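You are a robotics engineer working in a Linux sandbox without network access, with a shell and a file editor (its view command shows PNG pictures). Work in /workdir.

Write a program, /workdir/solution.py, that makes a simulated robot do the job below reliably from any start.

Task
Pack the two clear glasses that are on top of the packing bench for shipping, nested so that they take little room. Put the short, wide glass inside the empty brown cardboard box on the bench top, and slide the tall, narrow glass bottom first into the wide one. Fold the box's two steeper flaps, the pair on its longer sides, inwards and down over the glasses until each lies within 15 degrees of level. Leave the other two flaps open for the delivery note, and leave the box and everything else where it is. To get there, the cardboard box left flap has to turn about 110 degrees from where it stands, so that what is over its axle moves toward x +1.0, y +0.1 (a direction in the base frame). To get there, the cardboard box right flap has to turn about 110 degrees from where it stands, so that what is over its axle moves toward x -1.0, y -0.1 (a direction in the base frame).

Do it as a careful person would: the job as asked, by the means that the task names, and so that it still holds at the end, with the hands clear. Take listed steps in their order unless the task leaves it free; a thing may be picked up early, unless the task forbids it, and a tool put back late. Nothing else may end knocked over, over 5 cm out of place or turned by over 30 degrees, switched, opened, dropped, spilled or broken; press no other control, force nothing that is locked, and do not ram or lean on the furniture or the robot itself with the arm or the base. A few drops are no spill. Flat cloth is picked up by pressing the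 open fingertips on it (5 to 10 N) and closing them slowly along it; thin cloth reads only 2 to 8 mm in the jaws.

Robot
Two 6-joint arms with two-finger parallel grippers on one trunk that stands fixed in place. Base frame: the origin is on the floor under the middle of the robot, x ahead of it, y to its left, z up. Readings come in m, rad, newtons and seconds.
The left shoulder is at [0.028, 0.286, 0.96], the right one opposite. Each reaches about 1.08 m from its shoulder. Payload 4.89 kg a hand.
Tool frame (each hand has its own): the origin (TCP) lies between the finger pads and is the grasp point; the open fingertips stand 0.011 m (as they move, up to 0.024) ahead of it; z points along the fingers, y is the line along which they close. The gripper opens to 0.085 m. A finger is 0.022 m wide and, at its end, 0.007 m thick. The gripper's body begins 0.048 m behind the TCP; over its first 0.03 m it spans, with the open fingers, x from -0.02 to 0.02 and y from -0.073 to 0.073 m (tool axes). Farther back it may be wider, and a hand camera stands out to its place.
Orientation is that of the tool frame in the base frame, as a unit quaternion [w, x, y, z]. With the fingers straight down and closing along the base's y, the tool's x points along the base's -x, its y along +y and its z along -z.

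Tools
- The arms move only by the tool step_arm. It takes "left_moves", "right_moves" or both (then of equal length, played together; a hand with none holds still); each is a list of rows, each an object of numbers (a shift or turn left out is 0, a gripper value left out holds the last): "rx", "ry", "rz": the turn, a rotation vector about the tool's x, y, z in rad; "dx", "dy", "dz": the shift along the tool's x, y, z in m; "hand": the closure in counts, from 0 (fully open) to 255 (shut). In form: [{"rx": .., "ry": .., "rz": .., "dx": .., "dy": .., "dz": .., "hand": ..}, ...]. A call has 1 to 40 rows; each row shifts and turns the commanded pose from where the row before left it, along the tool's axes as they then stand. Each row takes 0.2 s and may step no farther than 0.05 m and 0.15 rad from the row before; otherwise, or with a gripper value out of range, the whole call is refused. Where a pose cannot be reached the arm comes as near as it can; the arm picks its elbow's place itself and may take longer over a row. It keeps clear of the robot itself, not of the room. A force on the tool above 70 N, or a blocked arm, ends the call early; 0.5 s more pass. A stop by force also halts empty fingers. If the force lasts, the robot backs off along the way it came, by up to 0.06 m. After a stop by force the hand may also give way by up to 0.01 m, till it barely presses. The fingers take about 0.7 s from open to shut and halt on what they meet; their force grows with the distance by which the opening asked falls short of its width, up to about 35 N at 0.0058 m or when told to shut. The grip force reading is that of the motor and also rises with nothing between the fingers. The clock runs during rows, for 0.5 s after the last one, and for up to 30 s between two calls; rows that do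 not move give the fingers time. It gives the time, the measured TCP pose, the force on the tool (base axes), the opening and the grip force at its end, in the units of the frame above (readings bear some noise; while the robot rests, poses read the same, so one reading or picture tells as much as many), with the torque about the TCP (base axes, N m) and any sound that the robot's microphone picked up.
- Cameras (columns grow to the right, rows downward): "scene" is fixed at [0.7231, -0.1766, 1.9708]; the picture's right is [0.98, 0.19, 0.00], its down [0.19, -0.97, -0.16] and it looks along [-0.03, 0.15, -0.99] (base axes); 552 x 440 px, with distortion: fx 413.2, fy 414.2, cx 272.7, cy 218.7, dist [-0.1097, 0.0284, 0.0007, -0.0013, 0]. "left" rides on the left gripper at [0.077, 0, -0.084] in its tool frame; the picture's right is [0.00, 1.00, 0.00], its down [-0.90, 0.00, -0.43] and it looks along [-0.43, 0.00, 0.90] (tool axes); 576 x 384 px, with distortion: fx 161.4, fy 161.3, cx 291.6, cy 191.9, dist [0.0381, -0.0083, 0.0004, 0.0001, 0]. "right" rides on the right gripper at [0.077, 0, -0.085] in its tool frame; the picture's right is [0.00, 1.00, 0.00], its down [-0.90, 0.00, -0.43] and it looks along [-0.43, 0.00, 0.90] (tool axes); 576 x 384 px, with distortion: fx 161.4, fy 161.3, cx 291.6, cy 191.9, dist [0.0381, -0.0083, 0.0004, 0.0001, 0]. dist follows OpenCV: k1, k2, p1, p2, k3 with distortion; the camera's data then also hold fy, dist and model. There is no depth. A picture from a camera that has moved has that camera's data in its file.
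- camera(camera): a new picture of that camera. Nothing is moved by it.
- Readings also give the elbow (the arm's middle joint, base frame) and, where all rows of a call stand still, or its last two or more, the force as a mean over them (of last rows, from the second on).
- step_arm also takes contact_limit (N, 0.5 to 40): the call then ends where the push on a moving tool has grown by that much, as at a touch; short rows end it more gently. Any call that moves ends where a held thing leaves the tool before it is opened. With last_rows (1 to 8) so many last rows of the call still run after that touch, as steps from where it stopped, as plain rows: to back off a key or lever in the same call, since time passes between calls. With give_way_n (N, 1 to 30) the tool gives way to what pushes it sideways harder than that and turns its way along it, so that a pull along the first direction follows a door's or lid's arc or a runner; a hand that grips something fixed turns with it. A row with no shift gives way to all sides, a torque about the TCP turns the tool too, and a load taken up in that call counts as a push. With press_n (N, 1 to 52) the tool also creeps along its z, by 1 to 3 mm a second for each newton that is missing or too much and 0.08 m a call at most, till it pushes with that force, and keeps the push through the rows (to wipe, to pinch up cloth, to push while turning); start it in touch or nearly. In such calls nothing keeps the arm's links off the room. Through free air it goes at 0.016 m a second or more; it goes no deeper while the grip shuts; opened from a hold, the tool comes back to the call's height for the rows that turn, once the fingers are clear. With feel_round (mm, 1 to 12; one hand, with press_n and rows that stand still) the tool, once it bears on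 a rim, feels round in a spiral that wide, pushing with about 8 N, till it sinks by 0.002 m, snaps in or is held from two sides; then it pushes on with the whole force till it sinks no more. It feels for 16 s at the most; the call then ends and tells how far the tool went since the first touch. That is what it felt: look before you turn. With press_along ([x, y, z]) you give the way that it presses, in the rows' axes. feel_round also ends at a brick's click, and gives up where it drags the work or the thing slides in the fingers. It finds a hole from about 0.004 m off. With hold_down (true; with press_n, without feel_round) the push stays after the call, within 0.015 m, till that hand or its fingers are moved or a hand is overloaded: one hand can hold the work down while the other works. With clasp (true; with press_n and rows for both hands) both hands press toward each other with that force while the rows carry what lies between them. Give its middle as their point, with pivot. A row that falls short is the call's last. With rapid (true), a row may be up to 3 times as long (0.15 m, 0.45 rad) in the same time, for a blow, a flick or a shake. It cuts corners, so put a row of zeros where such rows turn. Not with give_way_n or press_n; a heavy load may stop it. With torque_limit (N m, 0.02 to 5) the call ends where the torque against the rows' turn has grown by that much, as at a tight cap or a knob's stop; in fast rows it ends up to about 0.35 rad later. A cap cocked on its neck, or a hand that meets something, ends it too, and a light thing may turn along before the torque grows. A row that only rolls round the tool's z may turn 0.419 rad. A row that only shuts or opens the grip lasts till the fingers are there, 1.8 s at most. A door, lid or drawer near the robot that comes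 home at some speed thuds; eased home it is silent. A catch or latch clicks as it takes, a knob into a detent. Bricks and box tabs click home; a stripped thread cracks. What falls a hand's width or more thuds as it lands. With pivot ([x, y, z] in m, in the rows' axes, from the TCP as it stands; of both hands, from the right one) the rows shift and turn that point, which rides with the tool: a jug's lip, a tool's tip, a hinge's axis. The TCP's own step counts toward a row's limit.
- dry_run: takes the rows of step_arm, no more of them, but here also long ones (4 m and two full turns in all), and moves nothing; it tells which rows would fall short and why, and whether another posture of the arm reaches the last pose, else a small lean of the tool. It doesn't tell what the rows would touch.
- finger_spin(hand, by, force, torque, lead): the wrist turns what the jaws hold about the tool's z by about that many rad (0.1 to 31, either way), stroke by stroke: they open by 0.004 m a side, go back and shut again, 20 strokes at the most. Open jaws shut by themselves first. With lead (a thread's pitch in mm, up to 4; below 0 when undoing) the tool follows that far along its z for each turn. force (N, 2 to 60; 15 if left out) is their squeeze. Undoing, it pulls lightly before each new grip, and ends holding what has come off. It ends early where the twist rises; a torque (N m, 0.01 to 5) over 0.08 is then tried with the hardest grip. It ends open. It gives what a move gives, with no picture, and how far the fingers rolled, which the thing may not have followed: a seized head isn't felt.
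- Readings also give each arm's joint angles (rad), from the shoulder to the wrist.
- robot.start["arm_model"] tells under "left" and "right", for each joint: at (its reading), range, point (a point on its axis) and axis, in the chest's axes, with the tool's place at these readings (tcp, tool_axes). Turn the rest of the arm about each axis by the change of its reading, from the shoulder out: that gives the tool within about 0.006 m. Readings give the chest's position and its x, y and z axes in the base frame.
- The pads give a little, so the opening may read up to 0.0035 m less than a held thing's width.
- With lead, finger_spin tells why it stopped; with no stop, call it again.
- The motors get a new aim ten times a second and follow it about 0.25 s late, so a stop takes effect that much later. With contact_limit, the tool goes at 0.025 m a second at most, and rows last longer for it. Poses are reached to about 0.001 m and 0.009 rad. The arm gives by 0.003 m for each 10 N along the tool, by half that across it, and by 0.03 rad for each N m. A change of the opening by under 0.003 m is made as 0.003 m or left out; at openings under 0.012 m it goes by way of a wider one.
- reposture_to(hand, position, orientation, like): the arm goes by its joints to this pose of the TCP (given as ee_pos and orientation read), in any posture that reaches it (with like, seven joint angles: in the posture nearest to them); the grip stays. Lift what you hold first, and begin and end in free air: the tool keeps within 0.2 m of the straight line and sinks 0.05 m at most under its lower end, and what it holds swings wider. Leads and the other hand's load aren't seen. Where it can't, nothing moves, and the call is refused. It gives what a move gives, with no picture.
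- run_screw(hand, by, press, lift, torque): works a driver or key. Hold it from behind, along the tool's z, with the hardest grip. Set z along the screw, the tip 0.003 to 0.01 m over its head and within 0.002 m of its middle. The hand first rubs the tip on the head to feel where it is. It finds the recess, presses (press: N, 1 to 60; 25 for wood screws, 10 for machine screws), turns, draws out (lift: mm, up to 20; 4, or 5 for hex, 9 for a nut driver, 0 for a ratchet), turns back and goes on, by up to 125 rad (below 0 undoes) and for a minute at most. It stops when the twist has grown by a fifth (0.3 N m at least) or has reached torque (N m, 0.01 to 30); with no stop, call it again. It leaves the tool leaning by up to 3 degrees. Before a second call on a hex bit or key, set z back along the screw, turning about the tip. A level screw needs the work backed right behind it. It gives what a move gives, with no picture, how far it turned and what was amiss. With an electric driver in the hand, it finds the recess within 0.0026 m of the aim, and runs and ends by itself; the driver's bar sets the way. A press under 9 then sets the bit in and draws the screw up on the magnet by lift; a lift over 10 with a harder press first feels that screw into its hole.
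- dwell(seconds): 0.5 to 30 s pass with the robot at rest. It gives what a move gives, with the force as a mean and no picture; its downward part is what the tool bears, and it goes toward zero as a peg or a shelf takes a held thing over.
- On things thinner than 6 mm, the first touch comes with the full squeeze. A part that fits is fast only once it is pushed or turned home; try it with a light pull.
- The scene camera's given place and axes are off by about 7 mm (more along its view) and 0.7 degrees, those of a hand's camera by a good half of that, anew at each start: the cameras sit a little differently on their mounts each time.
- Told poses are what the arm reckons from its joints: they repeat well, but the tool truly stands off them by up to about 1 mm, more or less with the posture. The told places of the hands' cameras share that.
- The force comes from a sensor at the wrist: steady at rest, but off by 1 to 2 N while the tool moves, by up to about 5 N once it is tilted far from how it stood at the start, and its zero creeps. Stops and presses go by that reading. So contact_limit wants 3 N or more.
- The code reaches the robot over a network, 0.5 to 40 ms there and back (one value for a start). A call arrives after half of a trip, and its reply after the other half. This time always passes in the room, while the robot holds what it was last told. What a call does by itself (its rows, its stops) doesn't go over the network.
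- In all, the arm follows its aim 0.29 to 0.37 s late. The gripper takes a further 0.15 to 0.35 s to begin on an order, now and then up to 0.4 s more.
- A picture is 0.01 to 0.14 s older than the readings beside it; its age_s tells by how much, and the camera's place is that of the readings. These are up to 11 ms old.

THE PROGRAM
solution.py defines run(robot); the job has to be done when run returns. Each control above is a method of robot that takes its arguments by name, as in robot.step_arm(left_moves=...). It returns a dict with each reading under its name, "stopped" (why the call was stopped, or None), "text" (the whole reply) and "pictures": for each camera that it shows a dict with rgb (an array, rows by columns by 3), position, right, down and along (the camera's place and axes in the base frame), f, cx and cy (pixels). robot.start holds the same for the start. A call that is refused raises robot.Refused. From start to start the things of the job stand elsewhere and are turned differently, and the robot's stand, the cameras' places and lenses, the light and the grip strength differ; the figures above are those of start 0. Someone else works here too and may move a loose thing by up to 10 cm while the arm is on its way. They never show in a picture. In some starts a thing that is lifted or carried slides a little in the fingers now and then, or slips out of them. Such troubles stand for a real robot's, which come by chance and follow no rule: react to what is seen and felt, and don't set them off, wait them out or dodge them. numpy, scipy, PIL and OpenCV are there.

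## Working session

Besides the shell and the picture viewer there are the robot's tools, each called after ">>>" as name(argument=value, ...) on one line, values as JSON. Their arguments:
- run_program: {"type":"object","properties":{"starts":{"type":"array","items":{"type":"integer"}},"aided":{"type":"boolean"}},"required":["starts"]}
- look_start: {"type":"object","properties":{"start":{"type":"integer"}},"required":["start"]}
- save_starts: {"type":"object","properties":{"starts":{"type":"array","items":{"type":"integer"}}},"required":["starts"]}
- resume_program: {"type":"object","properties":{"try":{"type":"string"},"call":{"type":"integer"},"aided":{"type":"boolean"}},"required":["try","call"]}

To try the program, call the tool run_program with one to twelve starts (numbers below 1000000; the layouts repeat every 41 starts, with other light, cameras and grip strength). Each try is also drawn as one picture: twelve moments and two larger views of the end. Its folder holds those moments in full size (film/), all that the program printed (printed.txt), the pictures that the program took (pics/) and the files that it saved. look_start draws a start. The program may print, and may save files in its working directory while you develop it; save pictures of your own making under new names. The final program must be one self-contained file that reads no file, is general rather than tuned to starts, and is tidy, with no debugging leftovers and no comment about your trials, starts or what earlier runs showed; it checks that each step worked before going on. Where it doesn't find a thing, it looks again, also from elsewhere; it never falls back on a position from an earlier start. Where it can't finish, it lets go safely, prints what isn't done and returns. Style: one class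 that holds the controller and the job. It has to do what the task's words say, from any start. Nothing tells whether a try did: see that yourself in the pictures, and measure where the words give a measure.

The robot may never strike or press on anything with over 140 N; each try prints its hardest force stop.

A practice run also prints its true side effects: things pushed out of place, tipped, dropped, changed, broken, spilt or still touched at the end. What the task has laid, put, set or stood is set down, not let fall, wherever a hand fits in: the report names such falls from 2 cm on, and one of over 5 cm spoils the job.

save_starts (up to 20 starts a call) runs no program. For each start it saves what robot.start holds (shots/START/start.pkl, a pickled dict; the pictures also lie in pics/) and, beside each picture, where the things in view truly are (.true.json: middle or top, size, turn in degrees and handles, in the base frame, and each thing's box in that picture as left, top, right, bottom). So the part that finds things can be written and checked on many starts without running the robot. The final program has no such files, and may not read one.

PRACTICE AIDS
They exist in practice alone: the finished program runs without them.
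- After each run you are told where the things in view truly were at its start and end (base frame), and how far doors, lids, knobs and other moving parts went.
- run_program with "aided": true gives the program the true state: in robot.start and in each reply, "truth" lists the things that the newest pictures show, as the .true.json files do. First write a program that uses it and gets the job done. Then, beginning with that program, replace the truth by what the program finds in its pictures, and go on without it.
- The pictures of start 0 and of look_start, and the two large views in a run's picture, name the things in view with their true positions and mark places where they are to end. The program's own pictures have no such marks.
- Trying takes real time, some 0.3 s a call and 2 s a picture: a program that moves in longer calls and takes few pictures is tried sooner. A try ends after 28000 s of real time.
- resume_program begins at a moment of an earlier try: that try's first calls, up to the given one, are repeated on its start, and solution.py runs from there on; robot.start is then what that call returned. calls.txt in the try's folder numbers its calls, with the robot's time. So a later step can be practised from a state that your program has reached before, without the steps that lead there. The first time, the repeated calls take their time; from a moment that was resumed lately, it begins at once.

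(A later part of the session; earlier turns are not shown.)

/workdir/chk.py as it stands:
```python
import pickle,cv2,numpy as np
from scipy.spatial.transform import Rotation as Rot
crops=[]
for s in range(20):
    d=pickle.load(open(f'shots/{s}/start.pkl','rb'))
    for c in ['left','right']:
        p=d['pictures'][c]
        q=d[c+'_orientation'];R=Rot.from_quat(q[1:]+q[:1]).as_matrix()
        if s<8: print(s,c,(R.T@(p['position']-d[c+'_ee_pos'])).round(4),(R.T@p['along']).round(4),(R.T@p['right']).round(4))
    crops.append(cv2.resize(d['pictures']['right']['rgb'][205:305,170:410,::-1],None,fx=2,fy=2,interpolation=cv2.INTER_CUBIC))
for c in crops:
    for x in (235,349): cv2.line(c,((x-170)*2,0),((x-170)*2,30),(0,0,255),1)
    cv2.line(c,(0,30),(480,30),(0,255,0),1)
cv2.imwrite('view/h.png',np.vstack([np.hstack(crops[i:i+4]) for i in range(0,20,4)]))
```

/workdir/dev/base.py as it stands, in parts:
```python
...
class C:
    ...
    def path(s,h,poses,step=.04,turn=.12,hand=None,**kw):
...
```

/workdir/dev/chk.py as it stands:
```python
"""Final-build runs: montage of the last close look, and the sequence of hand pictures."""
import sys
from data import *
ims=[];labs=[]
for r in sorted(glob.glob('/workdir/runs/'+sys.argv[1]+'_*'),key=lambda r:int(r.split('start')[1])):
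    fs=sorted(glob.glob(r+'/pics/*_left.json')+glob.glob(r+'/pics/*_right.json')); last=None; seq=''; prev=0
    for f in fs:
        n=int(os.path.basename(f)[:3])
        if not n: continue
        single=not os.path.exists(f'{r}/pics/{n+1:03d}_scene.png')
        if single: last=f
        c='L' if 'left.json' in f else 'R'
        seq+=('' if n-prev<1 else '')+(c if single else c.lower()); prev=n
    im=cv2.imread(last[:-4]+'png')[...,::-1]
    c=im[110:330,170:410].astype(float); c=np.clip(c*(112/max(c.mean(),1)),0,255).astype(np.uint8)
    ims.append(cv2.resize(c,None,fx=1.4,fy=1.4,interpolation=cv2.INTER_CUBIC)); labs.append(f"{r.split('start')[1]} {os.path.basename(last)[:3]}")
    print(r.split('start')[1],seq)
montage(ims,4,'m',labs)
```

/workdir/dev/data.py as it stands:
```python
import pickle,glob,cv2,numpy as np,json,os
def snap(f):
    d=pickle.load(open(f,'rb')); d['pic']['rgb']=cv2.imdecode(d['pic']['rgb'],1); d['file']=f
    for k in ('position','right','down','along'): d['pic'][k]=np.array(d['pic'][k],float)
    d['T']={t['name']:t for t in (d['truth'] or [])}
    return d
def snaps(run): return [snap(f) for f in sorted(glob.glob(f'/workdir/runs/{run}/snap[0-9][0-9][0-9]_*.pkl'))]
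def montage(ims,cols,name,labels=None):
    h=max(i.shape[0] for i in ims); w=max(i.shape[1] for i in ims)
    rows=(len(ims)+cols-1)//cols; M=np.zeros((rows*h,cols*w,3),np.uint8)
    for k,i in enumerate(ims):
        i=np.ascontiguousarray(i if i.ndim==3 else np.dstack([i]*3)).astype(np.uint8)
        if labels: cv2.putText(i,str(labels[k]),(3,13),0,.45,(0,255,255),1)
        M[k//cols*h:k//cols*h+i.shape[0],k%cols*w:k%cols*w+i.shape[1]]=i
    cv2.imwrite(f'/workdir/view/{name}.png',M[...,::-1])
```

View /workdir/view/m.png

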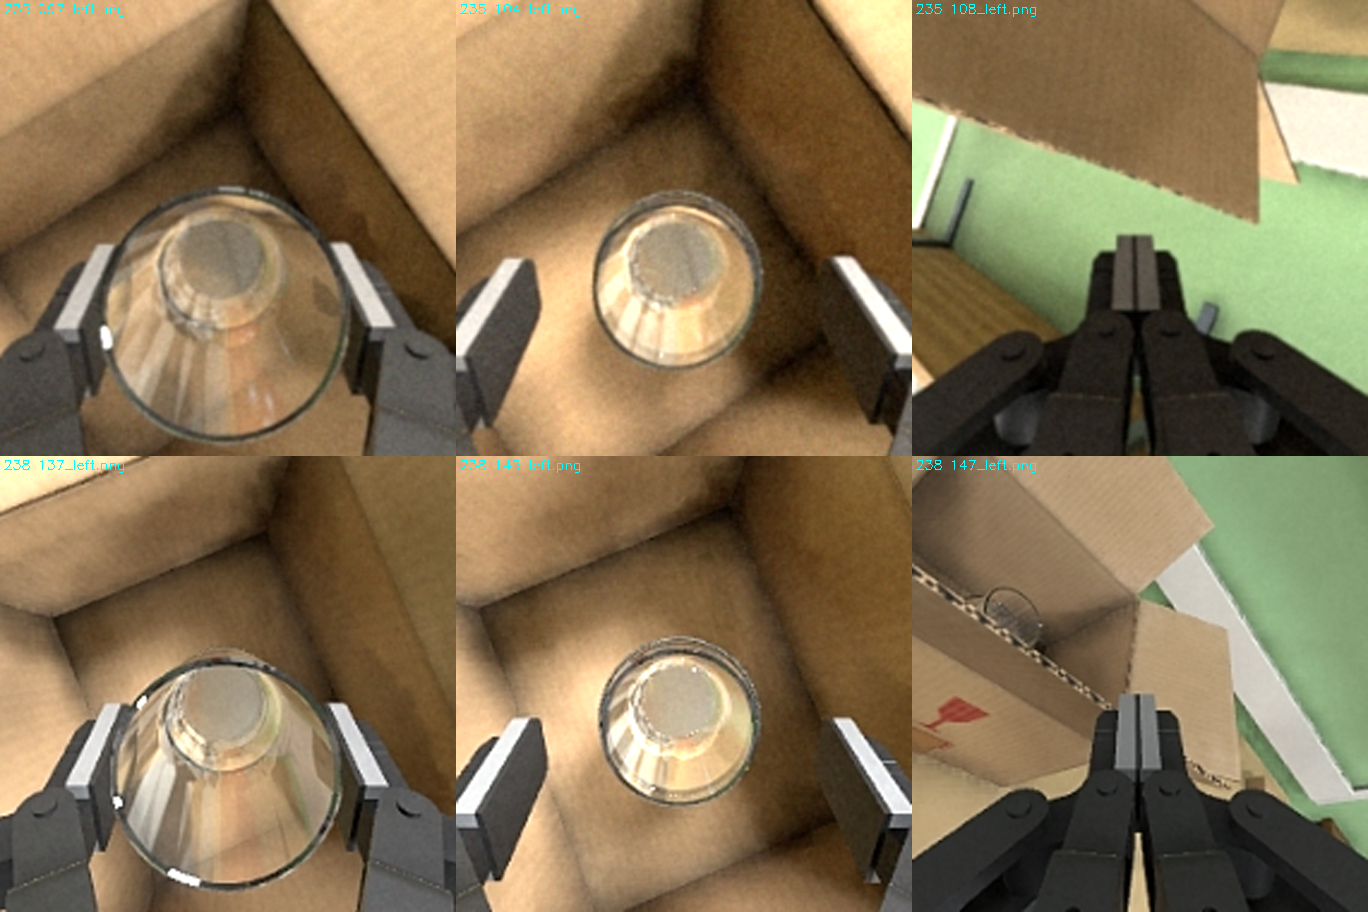

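View /workdir/view/a.png

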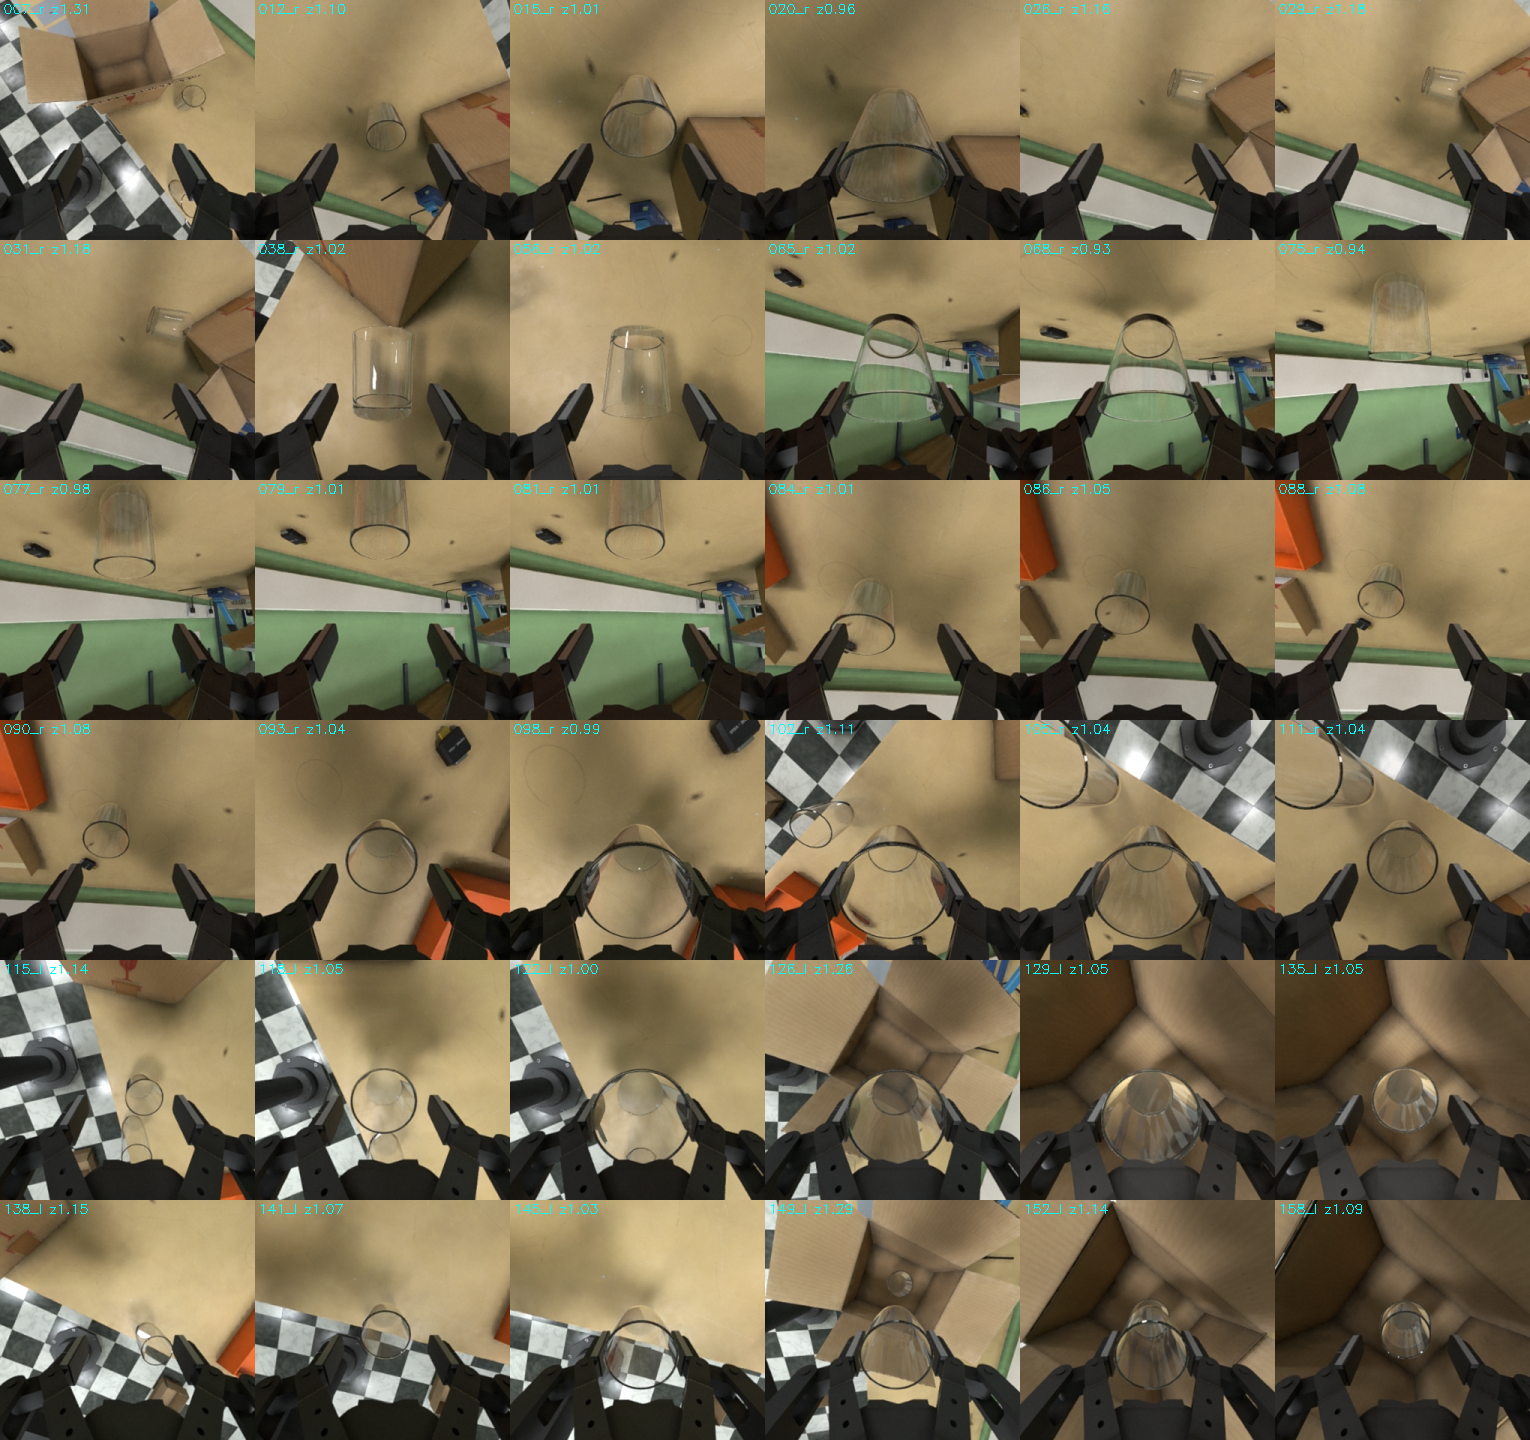

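View /workdir/view/b.png

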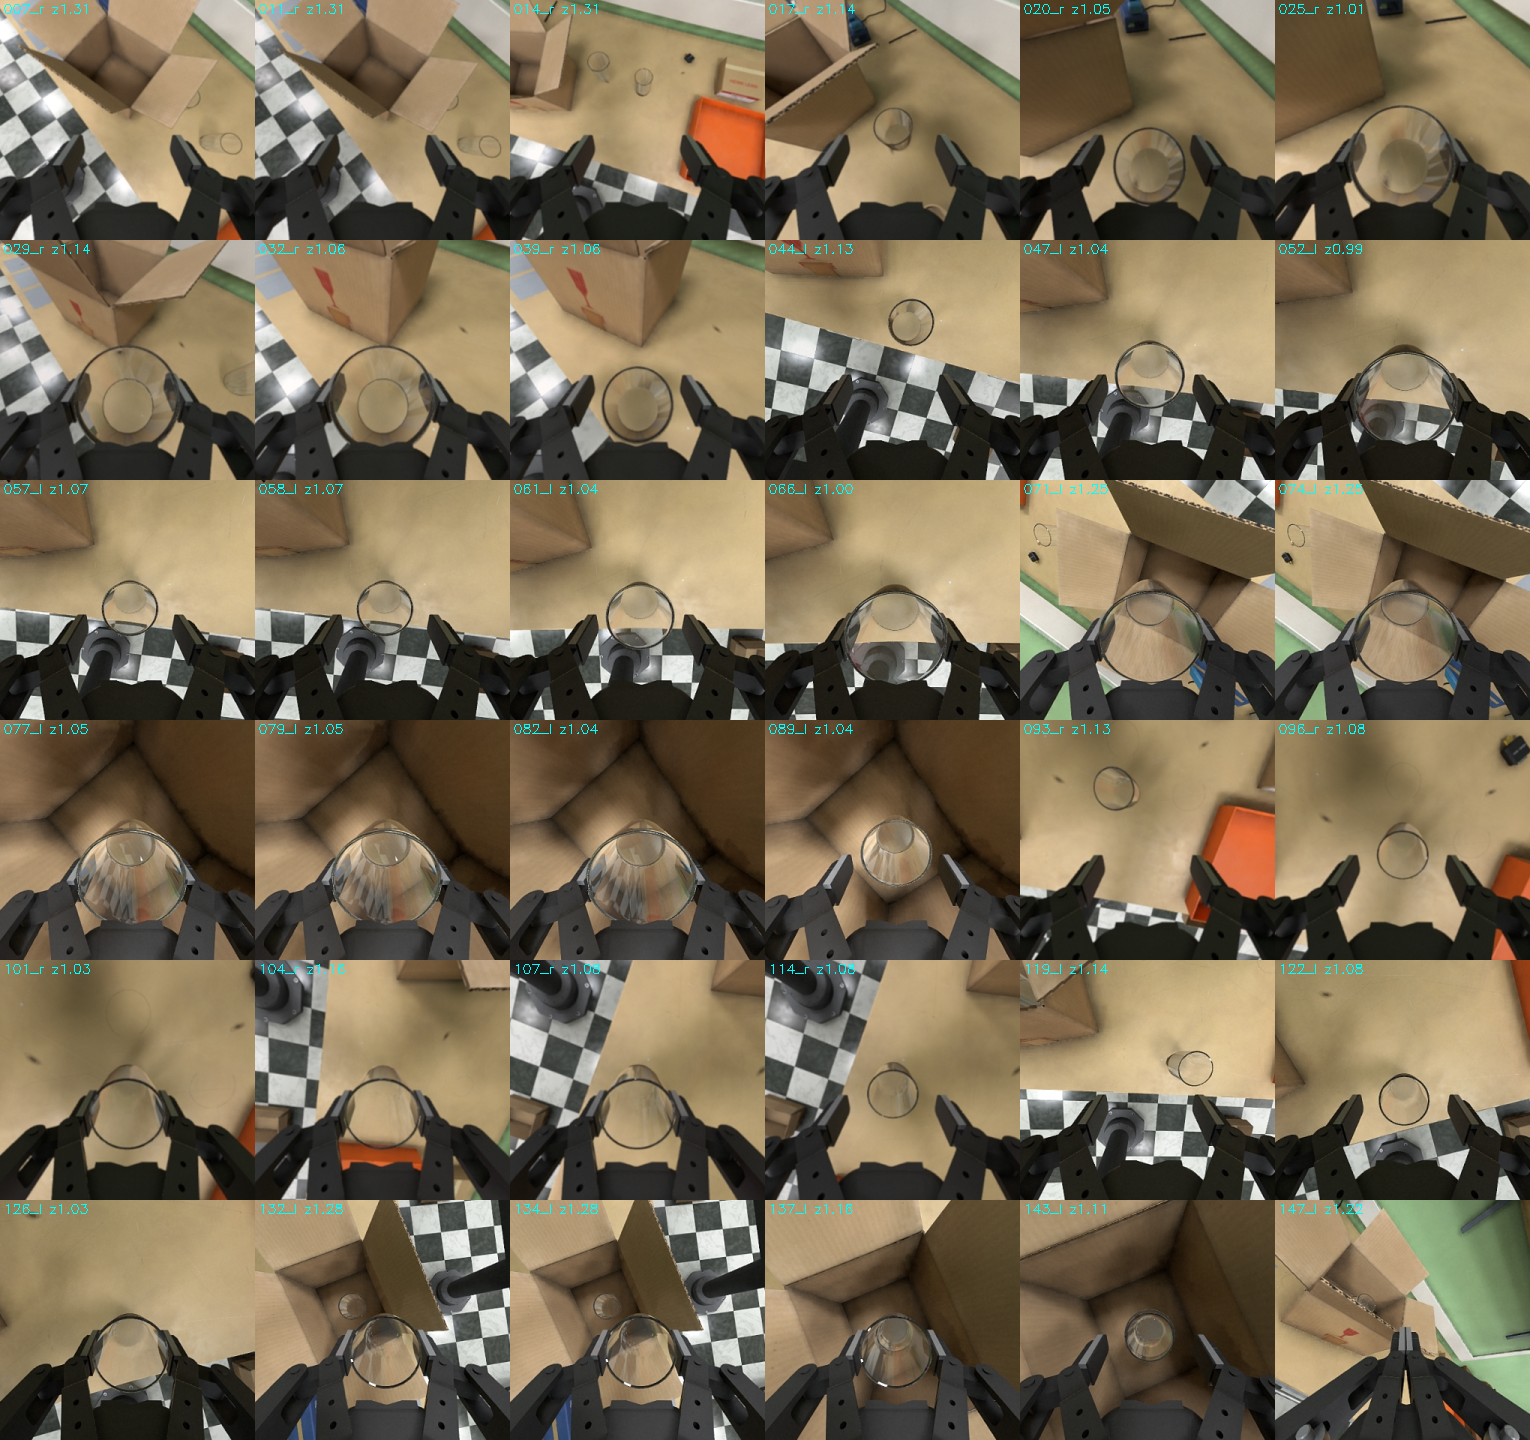

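>>> run_program(starts=[205,206,207,208,209,210,211,212,213,214,215,216])

```text
start 205: the program ran to its end; ended at 229 s after 113 calls; force stops 0; side effects: none; picture: runs/027_start205/film.png
truly, at the start (base frame, m): tea glass middle [0.998, -0.206, 0.866], turned -99.0 degrees; cardboard box middle [0.879, 0.043, 0.906], turned 4.0 degrees; drinking glass middle [0.876, -0.28, 0.879], turned -41.0 degrees; cardboard box left flap middle [0.751, 0.035, 1.048], turned to 25.0 degrees (shut -90.0, open 60.0); cardboard box right flap middle [1.007, 0.051, 1.048], turned to 25.0 degrees (shut -90.0, open 60.0)
truly, at the end (base frame, m): cardboard box middle [0.844, 0.025, 0.906], turned 4.0 degrees; cardboard box left flap middle [0.803, 0.022, 0.994], turned to -88.4 degrees (shut -90.0, open 60.0); cardboard box right flap middle [0.885, 0.028, 0.997], turned to -85.6 degrees (shut -90.0, open 60.0)
truly, parts that move: cardboard box left flap turns from -90 (shut) to 60 (open) degrees: 25 at the start, -88.4 to 25 on the way, -88.4 at the end; cardboard box right flap turns from -90 (shut) to 60 (open) degrees: 25 at the start, -85.6 to 43.9 on the way, -85.6 at the end; cardboard box front flap turns from -90 (shut) to 60 (open) degrees: 60 at the start, 60 to 60 on the way, 60 at the end; cardboard box back flap turns from -90 (shut) to 60 (open) degrees: 60 at the start, 60 to 60 on the way, 60 at the end; hire remotes drawer slides from 0 (shut) to 312 (open) mm: 0 at the start, 0 to 0 on the way, 0 at the end; brackets drawer slides from 0 (shut) to 312 (open) mm: 0 at the start, 0 to 0 on the way, 0 at the end; bag sealer arm turns from 36 (shut) to 0 (open) degrees: 36 at the start, 36 to 36 on the way, 36 at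 the end
Done: the glasses are nested in the box and both steep flaps lie level.

start 206: the program ran to its end; ended at 171 s after 91 calls; force stops 0; side effects: none; picture: runs/027_start206/film.png
truly, at the start (base frame, m): tea glass middle [0.984, -0.326, 0.866], turned 168.0 degrees; cardboard box middle [0.756, 0.173, 0.906], turned -122.0 degrees; drinking glass middle [0.706, -0.302, 0.879], turned 160.0 degrees; cardboard box left flap middle [0.823, 0.282, 1.048], turned to 25.0 degrees (shut -90.0, open 60.0); cardboard box right flap middle [0.689, 0.064, 1.048], turned to 25.0 degrees (shut -90.0, open 60.0); cardboard box front flap middle [0.607, 0.264, 1.027], turned to 60.0 degrees (shut -90.0, open 60.0)
truly, at the end (base frame, m): cardboard box middle [0.756, 0.173, 0.906], turned -122.0 degrees; cardboard box left flap middle [0.778, 0.208, 0.995], turned to -87.7 degrees (shut -90.0, open 60.0); cardboard box right flap middle [0.735, 0.138, 0.993], turned to -89.8 degrees (shut -90.0, open 60.0); cardboard box front flap middle [0.607, 0.264, 1.027], turned to 60.0 degrees (shut -90.0, open 60.0)
truly, parts that move: cardboard box left flap turns from -90 (shut) to 60 (open) degrees: 25 at the start, -87.7 to 25.1 on the way, -87.7 at the end; cardboard box right flap turns from -90 (shut) to 60 (open) degrees: 25 at the start, -89.8 to 25 on the way, -89.8 at the end; cardboard box front flap turns from -90 (shut) to 60 (open) degrees: 60 at the start, 60 to 60 on the way, 60 at the end; cardboard box back flap turns from -90 (shut) to 60 (open) degrees: 60 at the start, 60 to 60 on the way, 60 at the end; hire remotes drawer slides from 0 (shut) to 312 (open) mm: 0 at the start, 0 to 0 on the way, 0 at the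 end; brackets drawer slides from 0 (shut) to 312 (open) mm: 0 at the start, 0 to 0 on the way, 0 at the end; bag sealer arm turns from 36 (shut) to 0 (open) degrees: 36 at the start, 36 to 36 on the way, 36 at the end; packing tape drawer slides from 0 (shut) to 312 (open) mm: 0 at the start, 0 to 0 on the way, 0 at the end
Done: the glasses are nested in the box and both steep flaps lie level.

start 207: the program ran to its end; ended at 222 s after 115 calls; force stops 0; side effects: none; picture: runs/027_start207/film.png
truly, at the start (base frame, m): tea glass middle [0.984, -0.118, 0.866], turned 13.0 degrees; cardboard box middle [0.803, 0.092, 0.906], turned -115.0 degrees; drinking glass middle [0.816, -0.197, 0.879], turned 152.0 degrees; cardboard box left flap middle [0.858, 0.208, 1.048], turned to 25.0 degrees (shut -90.0, open 60.0); cardboard box right flap middle [0.748, -0.024, 1.048], turned to 25.0 degrees (shut -90.0, open 60.0); cardboard box front flap middle [0.645, 0.167, 1.027], turned to 60.0 degrees (shut -90.0, open 60.0)
truly, at the end (base frame, m): cardboard box middle [0.803, 0.092, 0.906], turned -115.0 degrees; cardboard box left flap middle [0.821, 0.129, 0.995], turned to -87.2 degrees (shut -90.0, open 60.0); cardboard box right flap middle [0.785, 0.055, 0.993], turned to -89.5 degrees (shut -90.0, open 60.0)
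truly, parts that move: cardboard box left flap turns from -90 (shut) to 60 (open) degrees: 25 at the start, -87.2 to 25.1 on the way, -87.2 at the end; cardboard box right flap turns from -90 (shut) to 60 (open) degrees: 25 at the start, -89.5 to 25 on the way, -89.5 at the end; cardboard box front flap turns from -90 (shut) to 60 (open) degrees: 60 at the start, 60 to 60 on the way, 60 at the end; cardboard box back flap turns from -90 (shut) to 60 (open) degrees: 60 at the start, 60 to 60 on the way, 60 at the end; brackets drawer slides from 0 (shut) to 312 (open) mm: 0 at the start, 0 to 0 on the way, 0 at the end; hire remotes drawer slides from 0 (shut) to 312 (open) mm: 0 at the start, 0 to 0 on the way, 0 at the end; bag sealer arm turns from 36 (shut) to 0 (open) degrees: 36 at the start, 36 to 36 on the way, 36 at the end; packing tape drawer slides from 0 (shut) to 312 (open) mm: 0 at the start, 0 to 0 on the way, 0 at the end
Done: the glasses are nested in the box and both steep flaps lie level.

start 208: the program ran to its end; ended at 178 s after 94 calls; force stops 0; side effects: none; picture: runs/027_start208/film.png
truly, at the start (base frame, m): tea glass middle [0.865, -0.167, 0.866], turned -155.0 degrees; cardboard box middle [0.857, 0.125, 0.906], turned 117.0 degrees; drinking glass middle [0.652, -0.321, 0.879], turned 24.0 degrees; cardboard box left flap middle [0.914, 0.011, 1.048], turned to 25.0 degrees (shut -90.0, open 60.0); cardboard box right flap middle [0.8, 0.239, 1.048], turned to 25.0 degrees (shut -90.0, open 60.0); cardboard box back flap middle [0.701, 0.047, 1.027], turned to 60.0 degrees (shut -90.0, open 60.0)
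truly, at the end (base frame, m): cardboard box middle [0.857, 0.125, 0.906], turned 117.0 degrees; cardboard box left flap middle [0.875, 0.088, 0.996], turned to -87.2 degrees (shut -90.0, open 60.0); cardboard box right flap middle [0.839, 0.162, 0.993], turned to -89.5 degrees (shut -90.0, open 60.0)
truly, parts that move: cardboard box left flap turns from -90 (shut) to 60 (open) degrees: 25 at the start, -87.2 to 25.1 on the way, -87.2 at the end; cardboard box right flap turns from -90 (shut) to 60 (open) degrees: 25 at the start, -89.5 to 25 on the way, -89.5 at the end; cardboard box back flap turns from -90 (shut) to 60 (open) degrees: 60 at the start, 60 to 60 on the way, 60 at the end; cardboard box front flap turns from -90 (shut) to 60 (open) degrees: 60 at the start, 60 to 60 on the way, 60 at the end; hire remotes drawer slides from 0 (shut) to 312 (open) mm: 0 at the start, 0 to 0 on the way, 0 at the end; brackets drawer slides from 0 (shut) to 312 (open) mm: 0 at the start, 0 to 0 on the way, 0 at the end; bag sealer arm turns from 36 (shut) to 0 (open) degrees: 36 at the start, 36 to 36 on the way, 36 at the end
Done: the glasses are nested in the box and both steep flaps lie level.

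start 209: the program ran to its end; ended at 223 s after 117 calls; force stops 0; side effects: none; picture: runs/027_start209/film.png
truly, at the start (base frame, m): tea glass middle [0.932, -0.13, 0.866], turned -70.0 degrees; cardboard box middle [0.871, 0.108, 0.906], turned -129.0 degrees; drinking glass middle [0.875, -0.285, 0.879], turned 69.0 degrees; cardboard box left flap middle [0.951, 0.207, 1.048], turned to 25.0 degrees (shut -90.0, open 60.0); cardboard box right flap middle [0.791, 0.009, 1.048], turned to 25.0 degrees (shut -90.0, open 60.0)
truly, at the end (base frame, m): cardboard box middle [0.871, 0.108, 0.906], turned -129.0 degrees; cardboard box left flap middle [0.897, 0.14, 0.996], turned to -87.2 degrees (shut -90.0, open 60.0); cardboard box right flap middle [0.845, 0.076, 0.993], turned to -89.5 degrees (shut -90.0, open 60.0)
truly, parts that move: cardboard box left flap turns from -90 (shut) to 60 (open) degrees: 25 at the start, -87.2 to 25.1 on the way, -87.2 at the end; cardboard box right flap turns from -90 (shut) to 60 (open) degrees: 25 at the start, -89.5 to 25 on the way, -89.5 at the end; cardboard box back flap turns from -90 (shut) to 60 (open) degrees: 60 at the start, 60 to 60 on the way, 60 at the end; cardboard box front flap turns from -90 (shut) to 60 (open) degrees: 60 at the start, 60 to 60 on the way, 60 at the end; brackets drawer slides from 0 (shut) to 312 (open) mm: 0 at the start, 0 to 0 on the way, 0 at the end; hire remotes drawer slides from 0 (shut) to 312 (open) mm: 0 at the start, 0 to 0 on the way, 0 at the end; bag sealer arm turns from 36 (shut) to 0 (open) degrees: 36 at the start, 36 to 36 on the way, 36 at the end
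Done: the glasses are nested in the box and both steep flaps lie level.

start 210: the program ran to its end; ended at 195 s after 107 calls; force stops 0; side effects: none; picture: runs/027_start210/film.png
truly, at the start (base frame, m): tea glass middle [0.835, -0.12, 0.866], turned -165.0 degrees; cardboard box middle [0.884, 0.155, 0.906], turned 179.0 degrees; drinking glass middle [0.642, -0.159, 0.879], turned 76.0 degrees; cardboard box left flap middle [1.012, 0.153, 1.048], turned to 25.0 degrees (shut -90.0, open 60.0); cardboard box right flap middle [0.756, 0.157, 1.048], turned to 25.0 degrees (shut -90.0, open 60.0)
truly, at the end (base frame, m): cardboard box middle [0.886, 0.153, 0.906], turned 178.0 degrees; cardboard box left flap middle [0.927, 0.152, 0.995], turned to -87.9 degrees (shut -90.0, open 60.0); cardboard box right flap middle [0.845, 0.154, 0.992], turned to -90.0 degrees (shut -90.0, open 60.0)
truly, parts that move: cardboard box left flap turns from -90 (shut) to 60 (open) degrees: 25 at the start, -87.9 to 25.1 on the way, -87.9 at the end; cardboard box right flap turns from -90 (shut) to 60 (open) degrees: 25 at the start, -90 to 25.1 on the way, -90 at the end; cardboard box back flap turns from -90 (shut) to 60 (open) degrees: 60 at the start, 60 to 60 on the way, 60 at the end; cardboard box front flap turns from -90 (shut) to 60 (open) degrees: 60 at the start, 60 to 60 on the way, 60 at the end; brackets drawer slides from 0 (shut) to 312 (open) mm: 0 at the start, 0 to 0 on the way, 0 at the end; hire remotes drawer slides from 0 (shut) to 312 (open) mm: 0 at the start, 0 to 0 on the way, 0 at the end; bag sealer arm turns from 36 (shut) to 0 (open) degrees: 36 at the start, 36 to 36 on the way, 36 at the end
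Done: the glasses are nested in the box and both steep flaps lie level.

start 211: the program ran to its end; ended at 136 s after 69 calls; force stops 0; side effects: none; picture: runs/027_start211/film.png
truly, at the start (base frame, m): tea glass middle [0.866, -0.389, 0.866], turned 161.0 degrees; cardboard box middle [0.782, 0.046, 0.906], turned -155.0 degrees; drinking glass middle [0.711, -0.233, 0.879], turned -108.0 degrees; cardboard box left flap middle [0.898, 0.099, 1.048], turned to 25.0 degrees (shut -90.0, open 60.0); cardboard box right flap middle [0.666, -0.007, 1.048], turned to 25.0 degrees (shut -90.0, open 60.0); cardboard box front flap middle [0.709, 0.205, 1.027], turned to 60.0 degrees (shut -90.0, open 60.0)
truly, at the end (base frame, m): cardboard box middle [0.782, 0.046, 0.906], turned -155.0 degrees; cardboard box left flap middle [0.819, 0.063, 0.997], turned to -86.1 degrees (shut -90.0, open 60.0); cardboard box right flap middle [0.745, 0.029, 0.994], turned to -88.8 degrees (shut -90.0, open 60.0)
truly, parts that move: cardboard box left flap turns from -90 (shut) to 60 (open) degrees: 25 at the start, -86.1 to 25.1 on the way, -86.1 at the end; cardboard box right flap turns from -90 (shut) to 60 (open) degrees: 25 at the start, -88.8 to 25 on the way, -88.8 at the end; cardboard box front flap turns from -90 (shut) to 60 (open) degrees: 60 at the start, 60 to 60 on the way, 60 at the end; cardboard box back flap turns from -90 (shut) to 60 (open) degrees: 60 at the start, 60 to 60 on the way, 60 at the end; hire remotes drawer slides from 0 (shut) to 312 (open) mm: 0 at the start, 0 to 0 on the way, 0 at the end; brackets drawer slides from 0 (shut) to 312 (open) mm: 0 at the start, 0 to 0 on the way, 0 at the end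; bag sealer arm turns from 36 (shut) to 0 (open) degrees: 36 at the start, 36 to 36 on the way, 36 at the end
Done: the glasses are nested in the box and both steep flaps lie level.

start 212: the program ran to its end; ended at 139 s after 70 calls; force stops 0; side effects: none; picture: runs/027_start212/film.png
truly, at the start (base frame, m): tea glass middle [0.798, -0.309, 0.866], turned -103.0 degrees; cardboard box middle [0.89, 0.026, 0.906], turned -74.0 degrees; drinking glass middle [0.921, -0.351, 0.879], turned 133.0 degrees; cardboard box left flap middle [0.855, 0.149, 1.048], turned to 25.0 degrees (shut -90.0, open 60.0); cardboard box right flap middle [0.925, -0.097, 1.048], turned to 25.0 degrees (shut -90.0, open 60.0); cardboard box front flap middle [0.722, -0.022, 1.027], turned to 60.0 degrees (shut -90.0, open 60.0)
truly, at the end (base frame, m): tea glass middle [0.83, 0.024, 0.872], turned 62.0 degrees; cardboard box middle [0.889, 0.026, 0.906], turned -74.0 degrees; drinking glass middle [0.831, 0.025, 0.897], turned 134.0 degrees; cardboard box left flap middle [0.878, 0.065, 0.993], turned to -90.0 degrees (shut -90.0, open 60.0); cardboard box right flap middle [0.901, -0.014, 0.995], turned to -87.9 degrees (shut -90.0, open 60.0)
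truly, parts that move: cardboard box left flap turns from -90 (shut) to 60 (open) degrees: 25 at the start, -90 to 25.1 on the way, -90 at the end; cardboard box right flap turns from -90 (shut) to 60 (open) degrees: 25 at the start, -87.9 to 25.1 on the way, -87.9 at the end; cardboard box front flap turns from -90 (shut) to 60 (open) degrees: 60 at the start, 60 to 60 on the way, 60 at the end; cardboard box back flap turns from -90 (shut) to 60 (open) degrees: 60 at the start, 60 to 60 on the way, 60 at the end; hire remotes drawer slides from 0 (shut) to 312 (open) mm: 0 at the start, 0 to 0 on the way, 0 at the end; brackets drawer slides from 0 (shut) to 312 (open) mm: 0 at the start, 0 to 0 on the way, 0 at the end
Done: the glasses are nested in the box and both steep flaps lie level.

start 213: the program ran to its end; ended at 182 s after 90 calls; force stops 0; side effects: none; picture: runs/027_start213/film.png
truly, at the start (base frame, m): tea glass middle [0.944, -0.179, 0.866], turned -2.0 degrees; cardboard box middle [0.857, 0.098, 0.906], turned 43.0 degrees; drinking glass middle [0.716, -0.343, 0.879], turned 141.0 degrees; cardboard box left flap middle [0.764, 0.011, 1.048], turned to 25.0 degrees (shut -90.0, open 60.0); cardboard box right flap middle [0.95, 0.185, 1.048], turned to 25.0 degrees (shut -90.0, open 60.0); cardboard box back flap middle [0.738, 0.225, 1.027], turned to 60.0 degrees (shut -90.0, open 60.0)
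truly, at the end (base frame, m): cardboard box middle [0.857, 0.098, 0.906], turned 43.0 degrees; cardboard box left flap middle [0.827, 0.07, 0.993], turned to -89.9 degrees (shut -90.0, open 60.0); cardboard box right flap middle [0.887, 0.126, 0.995], turned to -87.8 degrees (shut -90.0, open 60.0)
truly, parts that move: cardboard box left flap turns from -90 (shut) to 60 (open) degrees: 25 at the start, -89.9 to 25 on the way, -89.9 at the end; cardboard box right flap turns from -90 (shut) to 60 (open) degrees: 25 at the start, -87.8 to 25.1 on the way, -87.8 at the end; cardboard box back flap turns from -90 (shut) to 60 (open) degrees: 60 at the start, 60 to 60 on the way, 60 at the end; cardboard box front flap turns from -90 (shut) to 60 (open) degrees: 60 at the start, 60 to 60 on the way, 60 at the end; brackets drawer slides from 0 (shut) to 312 (open) mm: 0 at the start, 0 to 0 on the way, 0 at the end; hire remotes drawer slides from 0 (shut) to 312 (open) mm: 0 at the start, 0 to 0 on the way, 0 at the end; bag sealer arm turns from 36 (shut) to 0 (open) degrees: 36 at the start, 36 to 36 on the way, 36 at the end
Done: the glasses are nested in the box and both steep flaps lie level.

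start 214: the program ran to its end; ended at 195 s after 93 calls; force stops 0; side effects: none; picture: runs/027_start214/film.png
truly, at the start (base frame, m): tea glass middle [0.833, -0.321, 0.866], turned -72.0 degrees; cardboard box middle [0.822, 0.092, 0.906], turned 13.0 degrees; drinking glass middle [0.709, -0.212, 0.879], turned 124.0 degrees; cardboard box left flap middle [0.697, 0.064, 1.048], turned to 25.0 degrees (shut -90.0, open 60.0); cardboard box right flap middle [0.947, 0.12, 1.048], turned to 25.0 degrees (shut -90.0, open 60.0)
truly, at the end (base frame, m): cardboard box middle [0.822, 0.092, 0.906], turned 12.0 degrees; cardboard box left flap middle [0.782, 0.083, 0.993], turned to -89.7 degrees (shut -90.0, open 60.0); cardboard box right flap middle [0.862, 0.101, 0.995], turned to -87.5 degrees (shut -90.0, open 60.0)
truly, parts that move: cardboard box left flap turns from -90 (shut) to 60 (open) degrees: 25 at the start, -89.7 to 25 on the way, -89.7 at the end; cardboard box right flap turns from -90 (shut) to 60 (open) degrees: 25 at the start, -87.5 to 25.1 on the way, -87.5 at the end; cardboard box front flap turns from -90 (shut) to 60 (open) degrees: 60 at the start, 60 to 60 on the way, 60 at the end; cardboard box back flap turns from -90 (shut) to 60 (open) degrees: 60 at the start, 60 to 60 on the way, 60 at the end; hire remotes drawer slides from 0 (shut) to 312 (open) mm: 0 at the start, 0 to 0 on the way, 0 at the end; brackets drawer slides from 0 (shut) to 312 (open) mm: 0 at the start, 0 to 0 on the way, 0 at the end; bag sealer arm turns from 36 (shut) to 0 (open) degrees: 36 at the start, 36 to 36 on the way, 36 at the end
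Done: the glasses are nested in the box and both steep flaps lie level.

start 215: the program ran to its end; ended at 154 s after 83 calls; force stops 0; side effects: none; picture: runs/027_start215/film.png
truly, at the start (base frame, m): tea glass middle [0.721, -0.391, 0.866], turned -75.0 degrees; cardboard box middle [0.775, 0.163, 0.906], turned 116.0 degrees; drinking glass middle [0.9, -0.201, 0.879], turned 24.0 degrees; cardboard box left flap middle [0.831, 0.048, 1.048], turned to 25.0 degrees (shut -90.0, open 60.0); cardboard box right flap middle [0.719, 0.278, 1.048], turned to 25.0 degrees (shut -90.0, open 60.0); cardboard box back flap middle [0.619, 0.086, 1.027], turned to 60.0 degrees (shut -90.0, open 60.0)
truly, at the end (base frame, m): tea glass middle [0.73, 0.169, 0.872], turned 48.0 degrees; cardboard box middle [0.775, 0.163, 0.906], turned 116.0 degrees; cardboard box left flap middle [0.793, 0.126, 0.995], turned to -87.9 degrees (shut -90.0, open 60.0); cardboard box right flap middle [0.757, 0.2, 0.993], turned to -90.0 degrees (shut -90.0, open 60.0)
truly, parts that move: cardboard box left flap turns from -90 (shut) to 60 (open) degrees: 25 at the start, -87.9 to 25.1 on the way, -87.9 at the end; cardboard box right flap turns from -90 (shut) to 60 (open) degrees: 25 at the start, -90 to 25.1 on the way, -90 at the end; cardboard box back flap turns from -90 (shut) to 60 (open) degrees: 60 at the start, 60 to 60 on the way, 60 at the end; cardboard box front flap turns from -90 (shut) to 60 (open) degrees: 60 at the start, 60 to 60 on the way, 60 at the end; hire remotes drawer slides from 0 (shut) to 312 (open) mm: 0 at the start, 0 to 0 on the way, 0 at the end; brackets drawer slides from 0 (shut) to 312 (open) mm: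 0 at the start, 0 to 0 on the way, 0 at the end; bag sealer arm turns from 36 (shut) to 0 (open) degrees: 36 at the start, 36 to 36 on the way, 36 at the end
Done: the glasses are nested in the box and both steep flaps lie level.

start 216: the program ran to its end; ended at 139 s after 77 calls; force stops 0; side effects: none; picture: runs/027_start216/film.png
truly, at the start (base frame, m): tea glass middle [0.937, -0.337, 0.866], turned 127.0 degrees; cardboard box middle [0.855, 0.065, 0.906], turned -74.0 degrees; drinking glass middle [0.714, -0.347, 0.879], turned -103.0 degrees; cardboard box left flap middle [0.82, 0.188, 1.048], turned to 25.0 degrees (shut -90.0, open 60.0); cardboard box right flap middle [0.89, -0.058, 1.048], turned to 25.0 degrees (shut -90.0, open 60.0); cardboard box front flap middle [0.687, 0.017, 1.027], turned to 60.0 degrees (shut -90.0, open 60.0)
truly, at the end (base frame, m): cardboard box middle [0.855, 0.065, 0.906], turned -74.0 degrees; drinking glass middle [0.812, 0.072, 0.897], turned 160.0 degrees; cardboard box left flap middle [0.844, 0.104, 0.993], turned to -90.0 degrees (shut -90.0, open 60.0); cardboard box right flap middle [0.866, 0.026, 0.995], turned to -87.9 degrees (shut -90.0, open 60.0)
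truly, parts that move: cardboard box left flap turns from -90 (shut) to 60 (open) degrees: 25 at the start, -90 to 25 on the way, -90 at the end; cardboard box right flap turns from -90 (shut) to 60 (open) degrees: 25 at the start, -87.9 to 25.1 on the way, -87.9 at the end; cardboard box front flap turns from -90 (shut) to 60 (open) degrees: 60 at the start, 60 to 60 on the way, 60 at the end; cardboard box back flap turns from -90 (shut) to 60 (open) degrees: 60 at the start, 60 to 60 on the way, 60 at the end; hire remotes drawer slides from 0 (shut) to 312 (open) mm: 0 at the start, 0 to 0 on the way, 0 at the end; brackets drawer slides from 0 (shut) to 312 (open) mm: 0 at the start, 0 to 0 on the way, 0 at the end
Done: the glasses are nested in the box and both steep flaps lie level.
```

```bash
cd /workdir/dev; python3 chk.py 027; cp ../view/m.png ../view/a.png; python3 - <<'E'
from data import *
fs=sorted(glob.glob('/workdir/runs/027_start205/pics/*_scene.png'))
ims=[cv2.resize(cv2.imread(f)[20:300,230:470,::-1],None,fx=1,fy=1) for f in fs]
montage(ims,6,'m',[os.path.basename(f)[:3] for f in fs])
E
awk '{printf "%s:%s%s ", $1,$2,($4=="camera"?"c":"")}' ../runs/027_start205/calls.txt
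```

```text
205 RrRRrrRlLLllLrRRrrRlLLllLllll
206 RrRRrrrRlLLllLlLLllLllll
207 RRrRRrrRlLLllLrRRrrRlLLllLllll
208 RRRrRRRrRRrrrrRlLLllLllrr
209 RRRrRRrrRlLLllLrRRrrRlLLllLllll
210 RrRRrrRlLLlllLlLLllLLlllLllll
211 RrRRrrRrRRrrRrrll
212 RrRRrrrRrRRrrRrrrr
213 RrRRrrRlLLllLlLLllLllll
214 RrRRrrRlLLllLlLLllLllll
215 RrRRrrrRrRRRrRRrrRrrrr
216 RrRRrrRRrrRrRRrrRrrrr
1:3.7 2:7.4 3:7.5c 4:12.6 5:12.6c 6:16.9 7:16.9c 8:24.3 9:24.4c 10:24.5c 11:26.8 12:26.8c 13:28.4 14:31.3 15:33.3 16:33.3c 17:35.3 18:40.6 19:40.6c 20:40.7c 21:42.6 22:42.6c 23:42.7c 24:45.2 25:47.8 26:48.9 27:50.7 28:50.8c 29:57.5 30:65.5 31:65.6c 32:65.7c 33:68.0 34:68.0c 35:69.6 36:72.5 37:74.4 38:74.5c 39:76.5 40:85.5 41:85.5c 42:85.6c 43:88.7 44:88.7c 45:88.8c 46:91.3 47:94.0 48:95.3 49:97.2 50:97.2c 51:104.8 52:113.8 53:113.9c 54:114.0c 55:116.6 56:116.6c 57:118.2 58:121.1 59:123.6 60:123.7c 61:125.7 62:129.2 63:129.2c 64:129.3c 65:131.1 66:131.2c 67:131.3c 68:133.7 69:136.3 70:137.8 71:139.7 72:139.7c 73:144.3 74:153.3 75:156.0 76:156.1c 77:156.2c 78:158.5 79:158.6c 80:160.2 81:163.1 82:165.2 83:165.2c 84:167.2 85:172.6 86:172.6c 87:172.7c 88:175.2 89:175.2c 90:175.3c 91:179.7 92:182.2 93:183.5 94:185.4 95:185.4c 96:188.2 97:192.7 98:192.7c 99:192.8c 100:195.4 101:201.0 102:203.1 103:203.2c 104:203.2c 105:211.9 106:211.9c 107:212.0c 108:214.6 109:220.7 110:222.7 111:222.8c 112:222.9c 113:228.5 
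```

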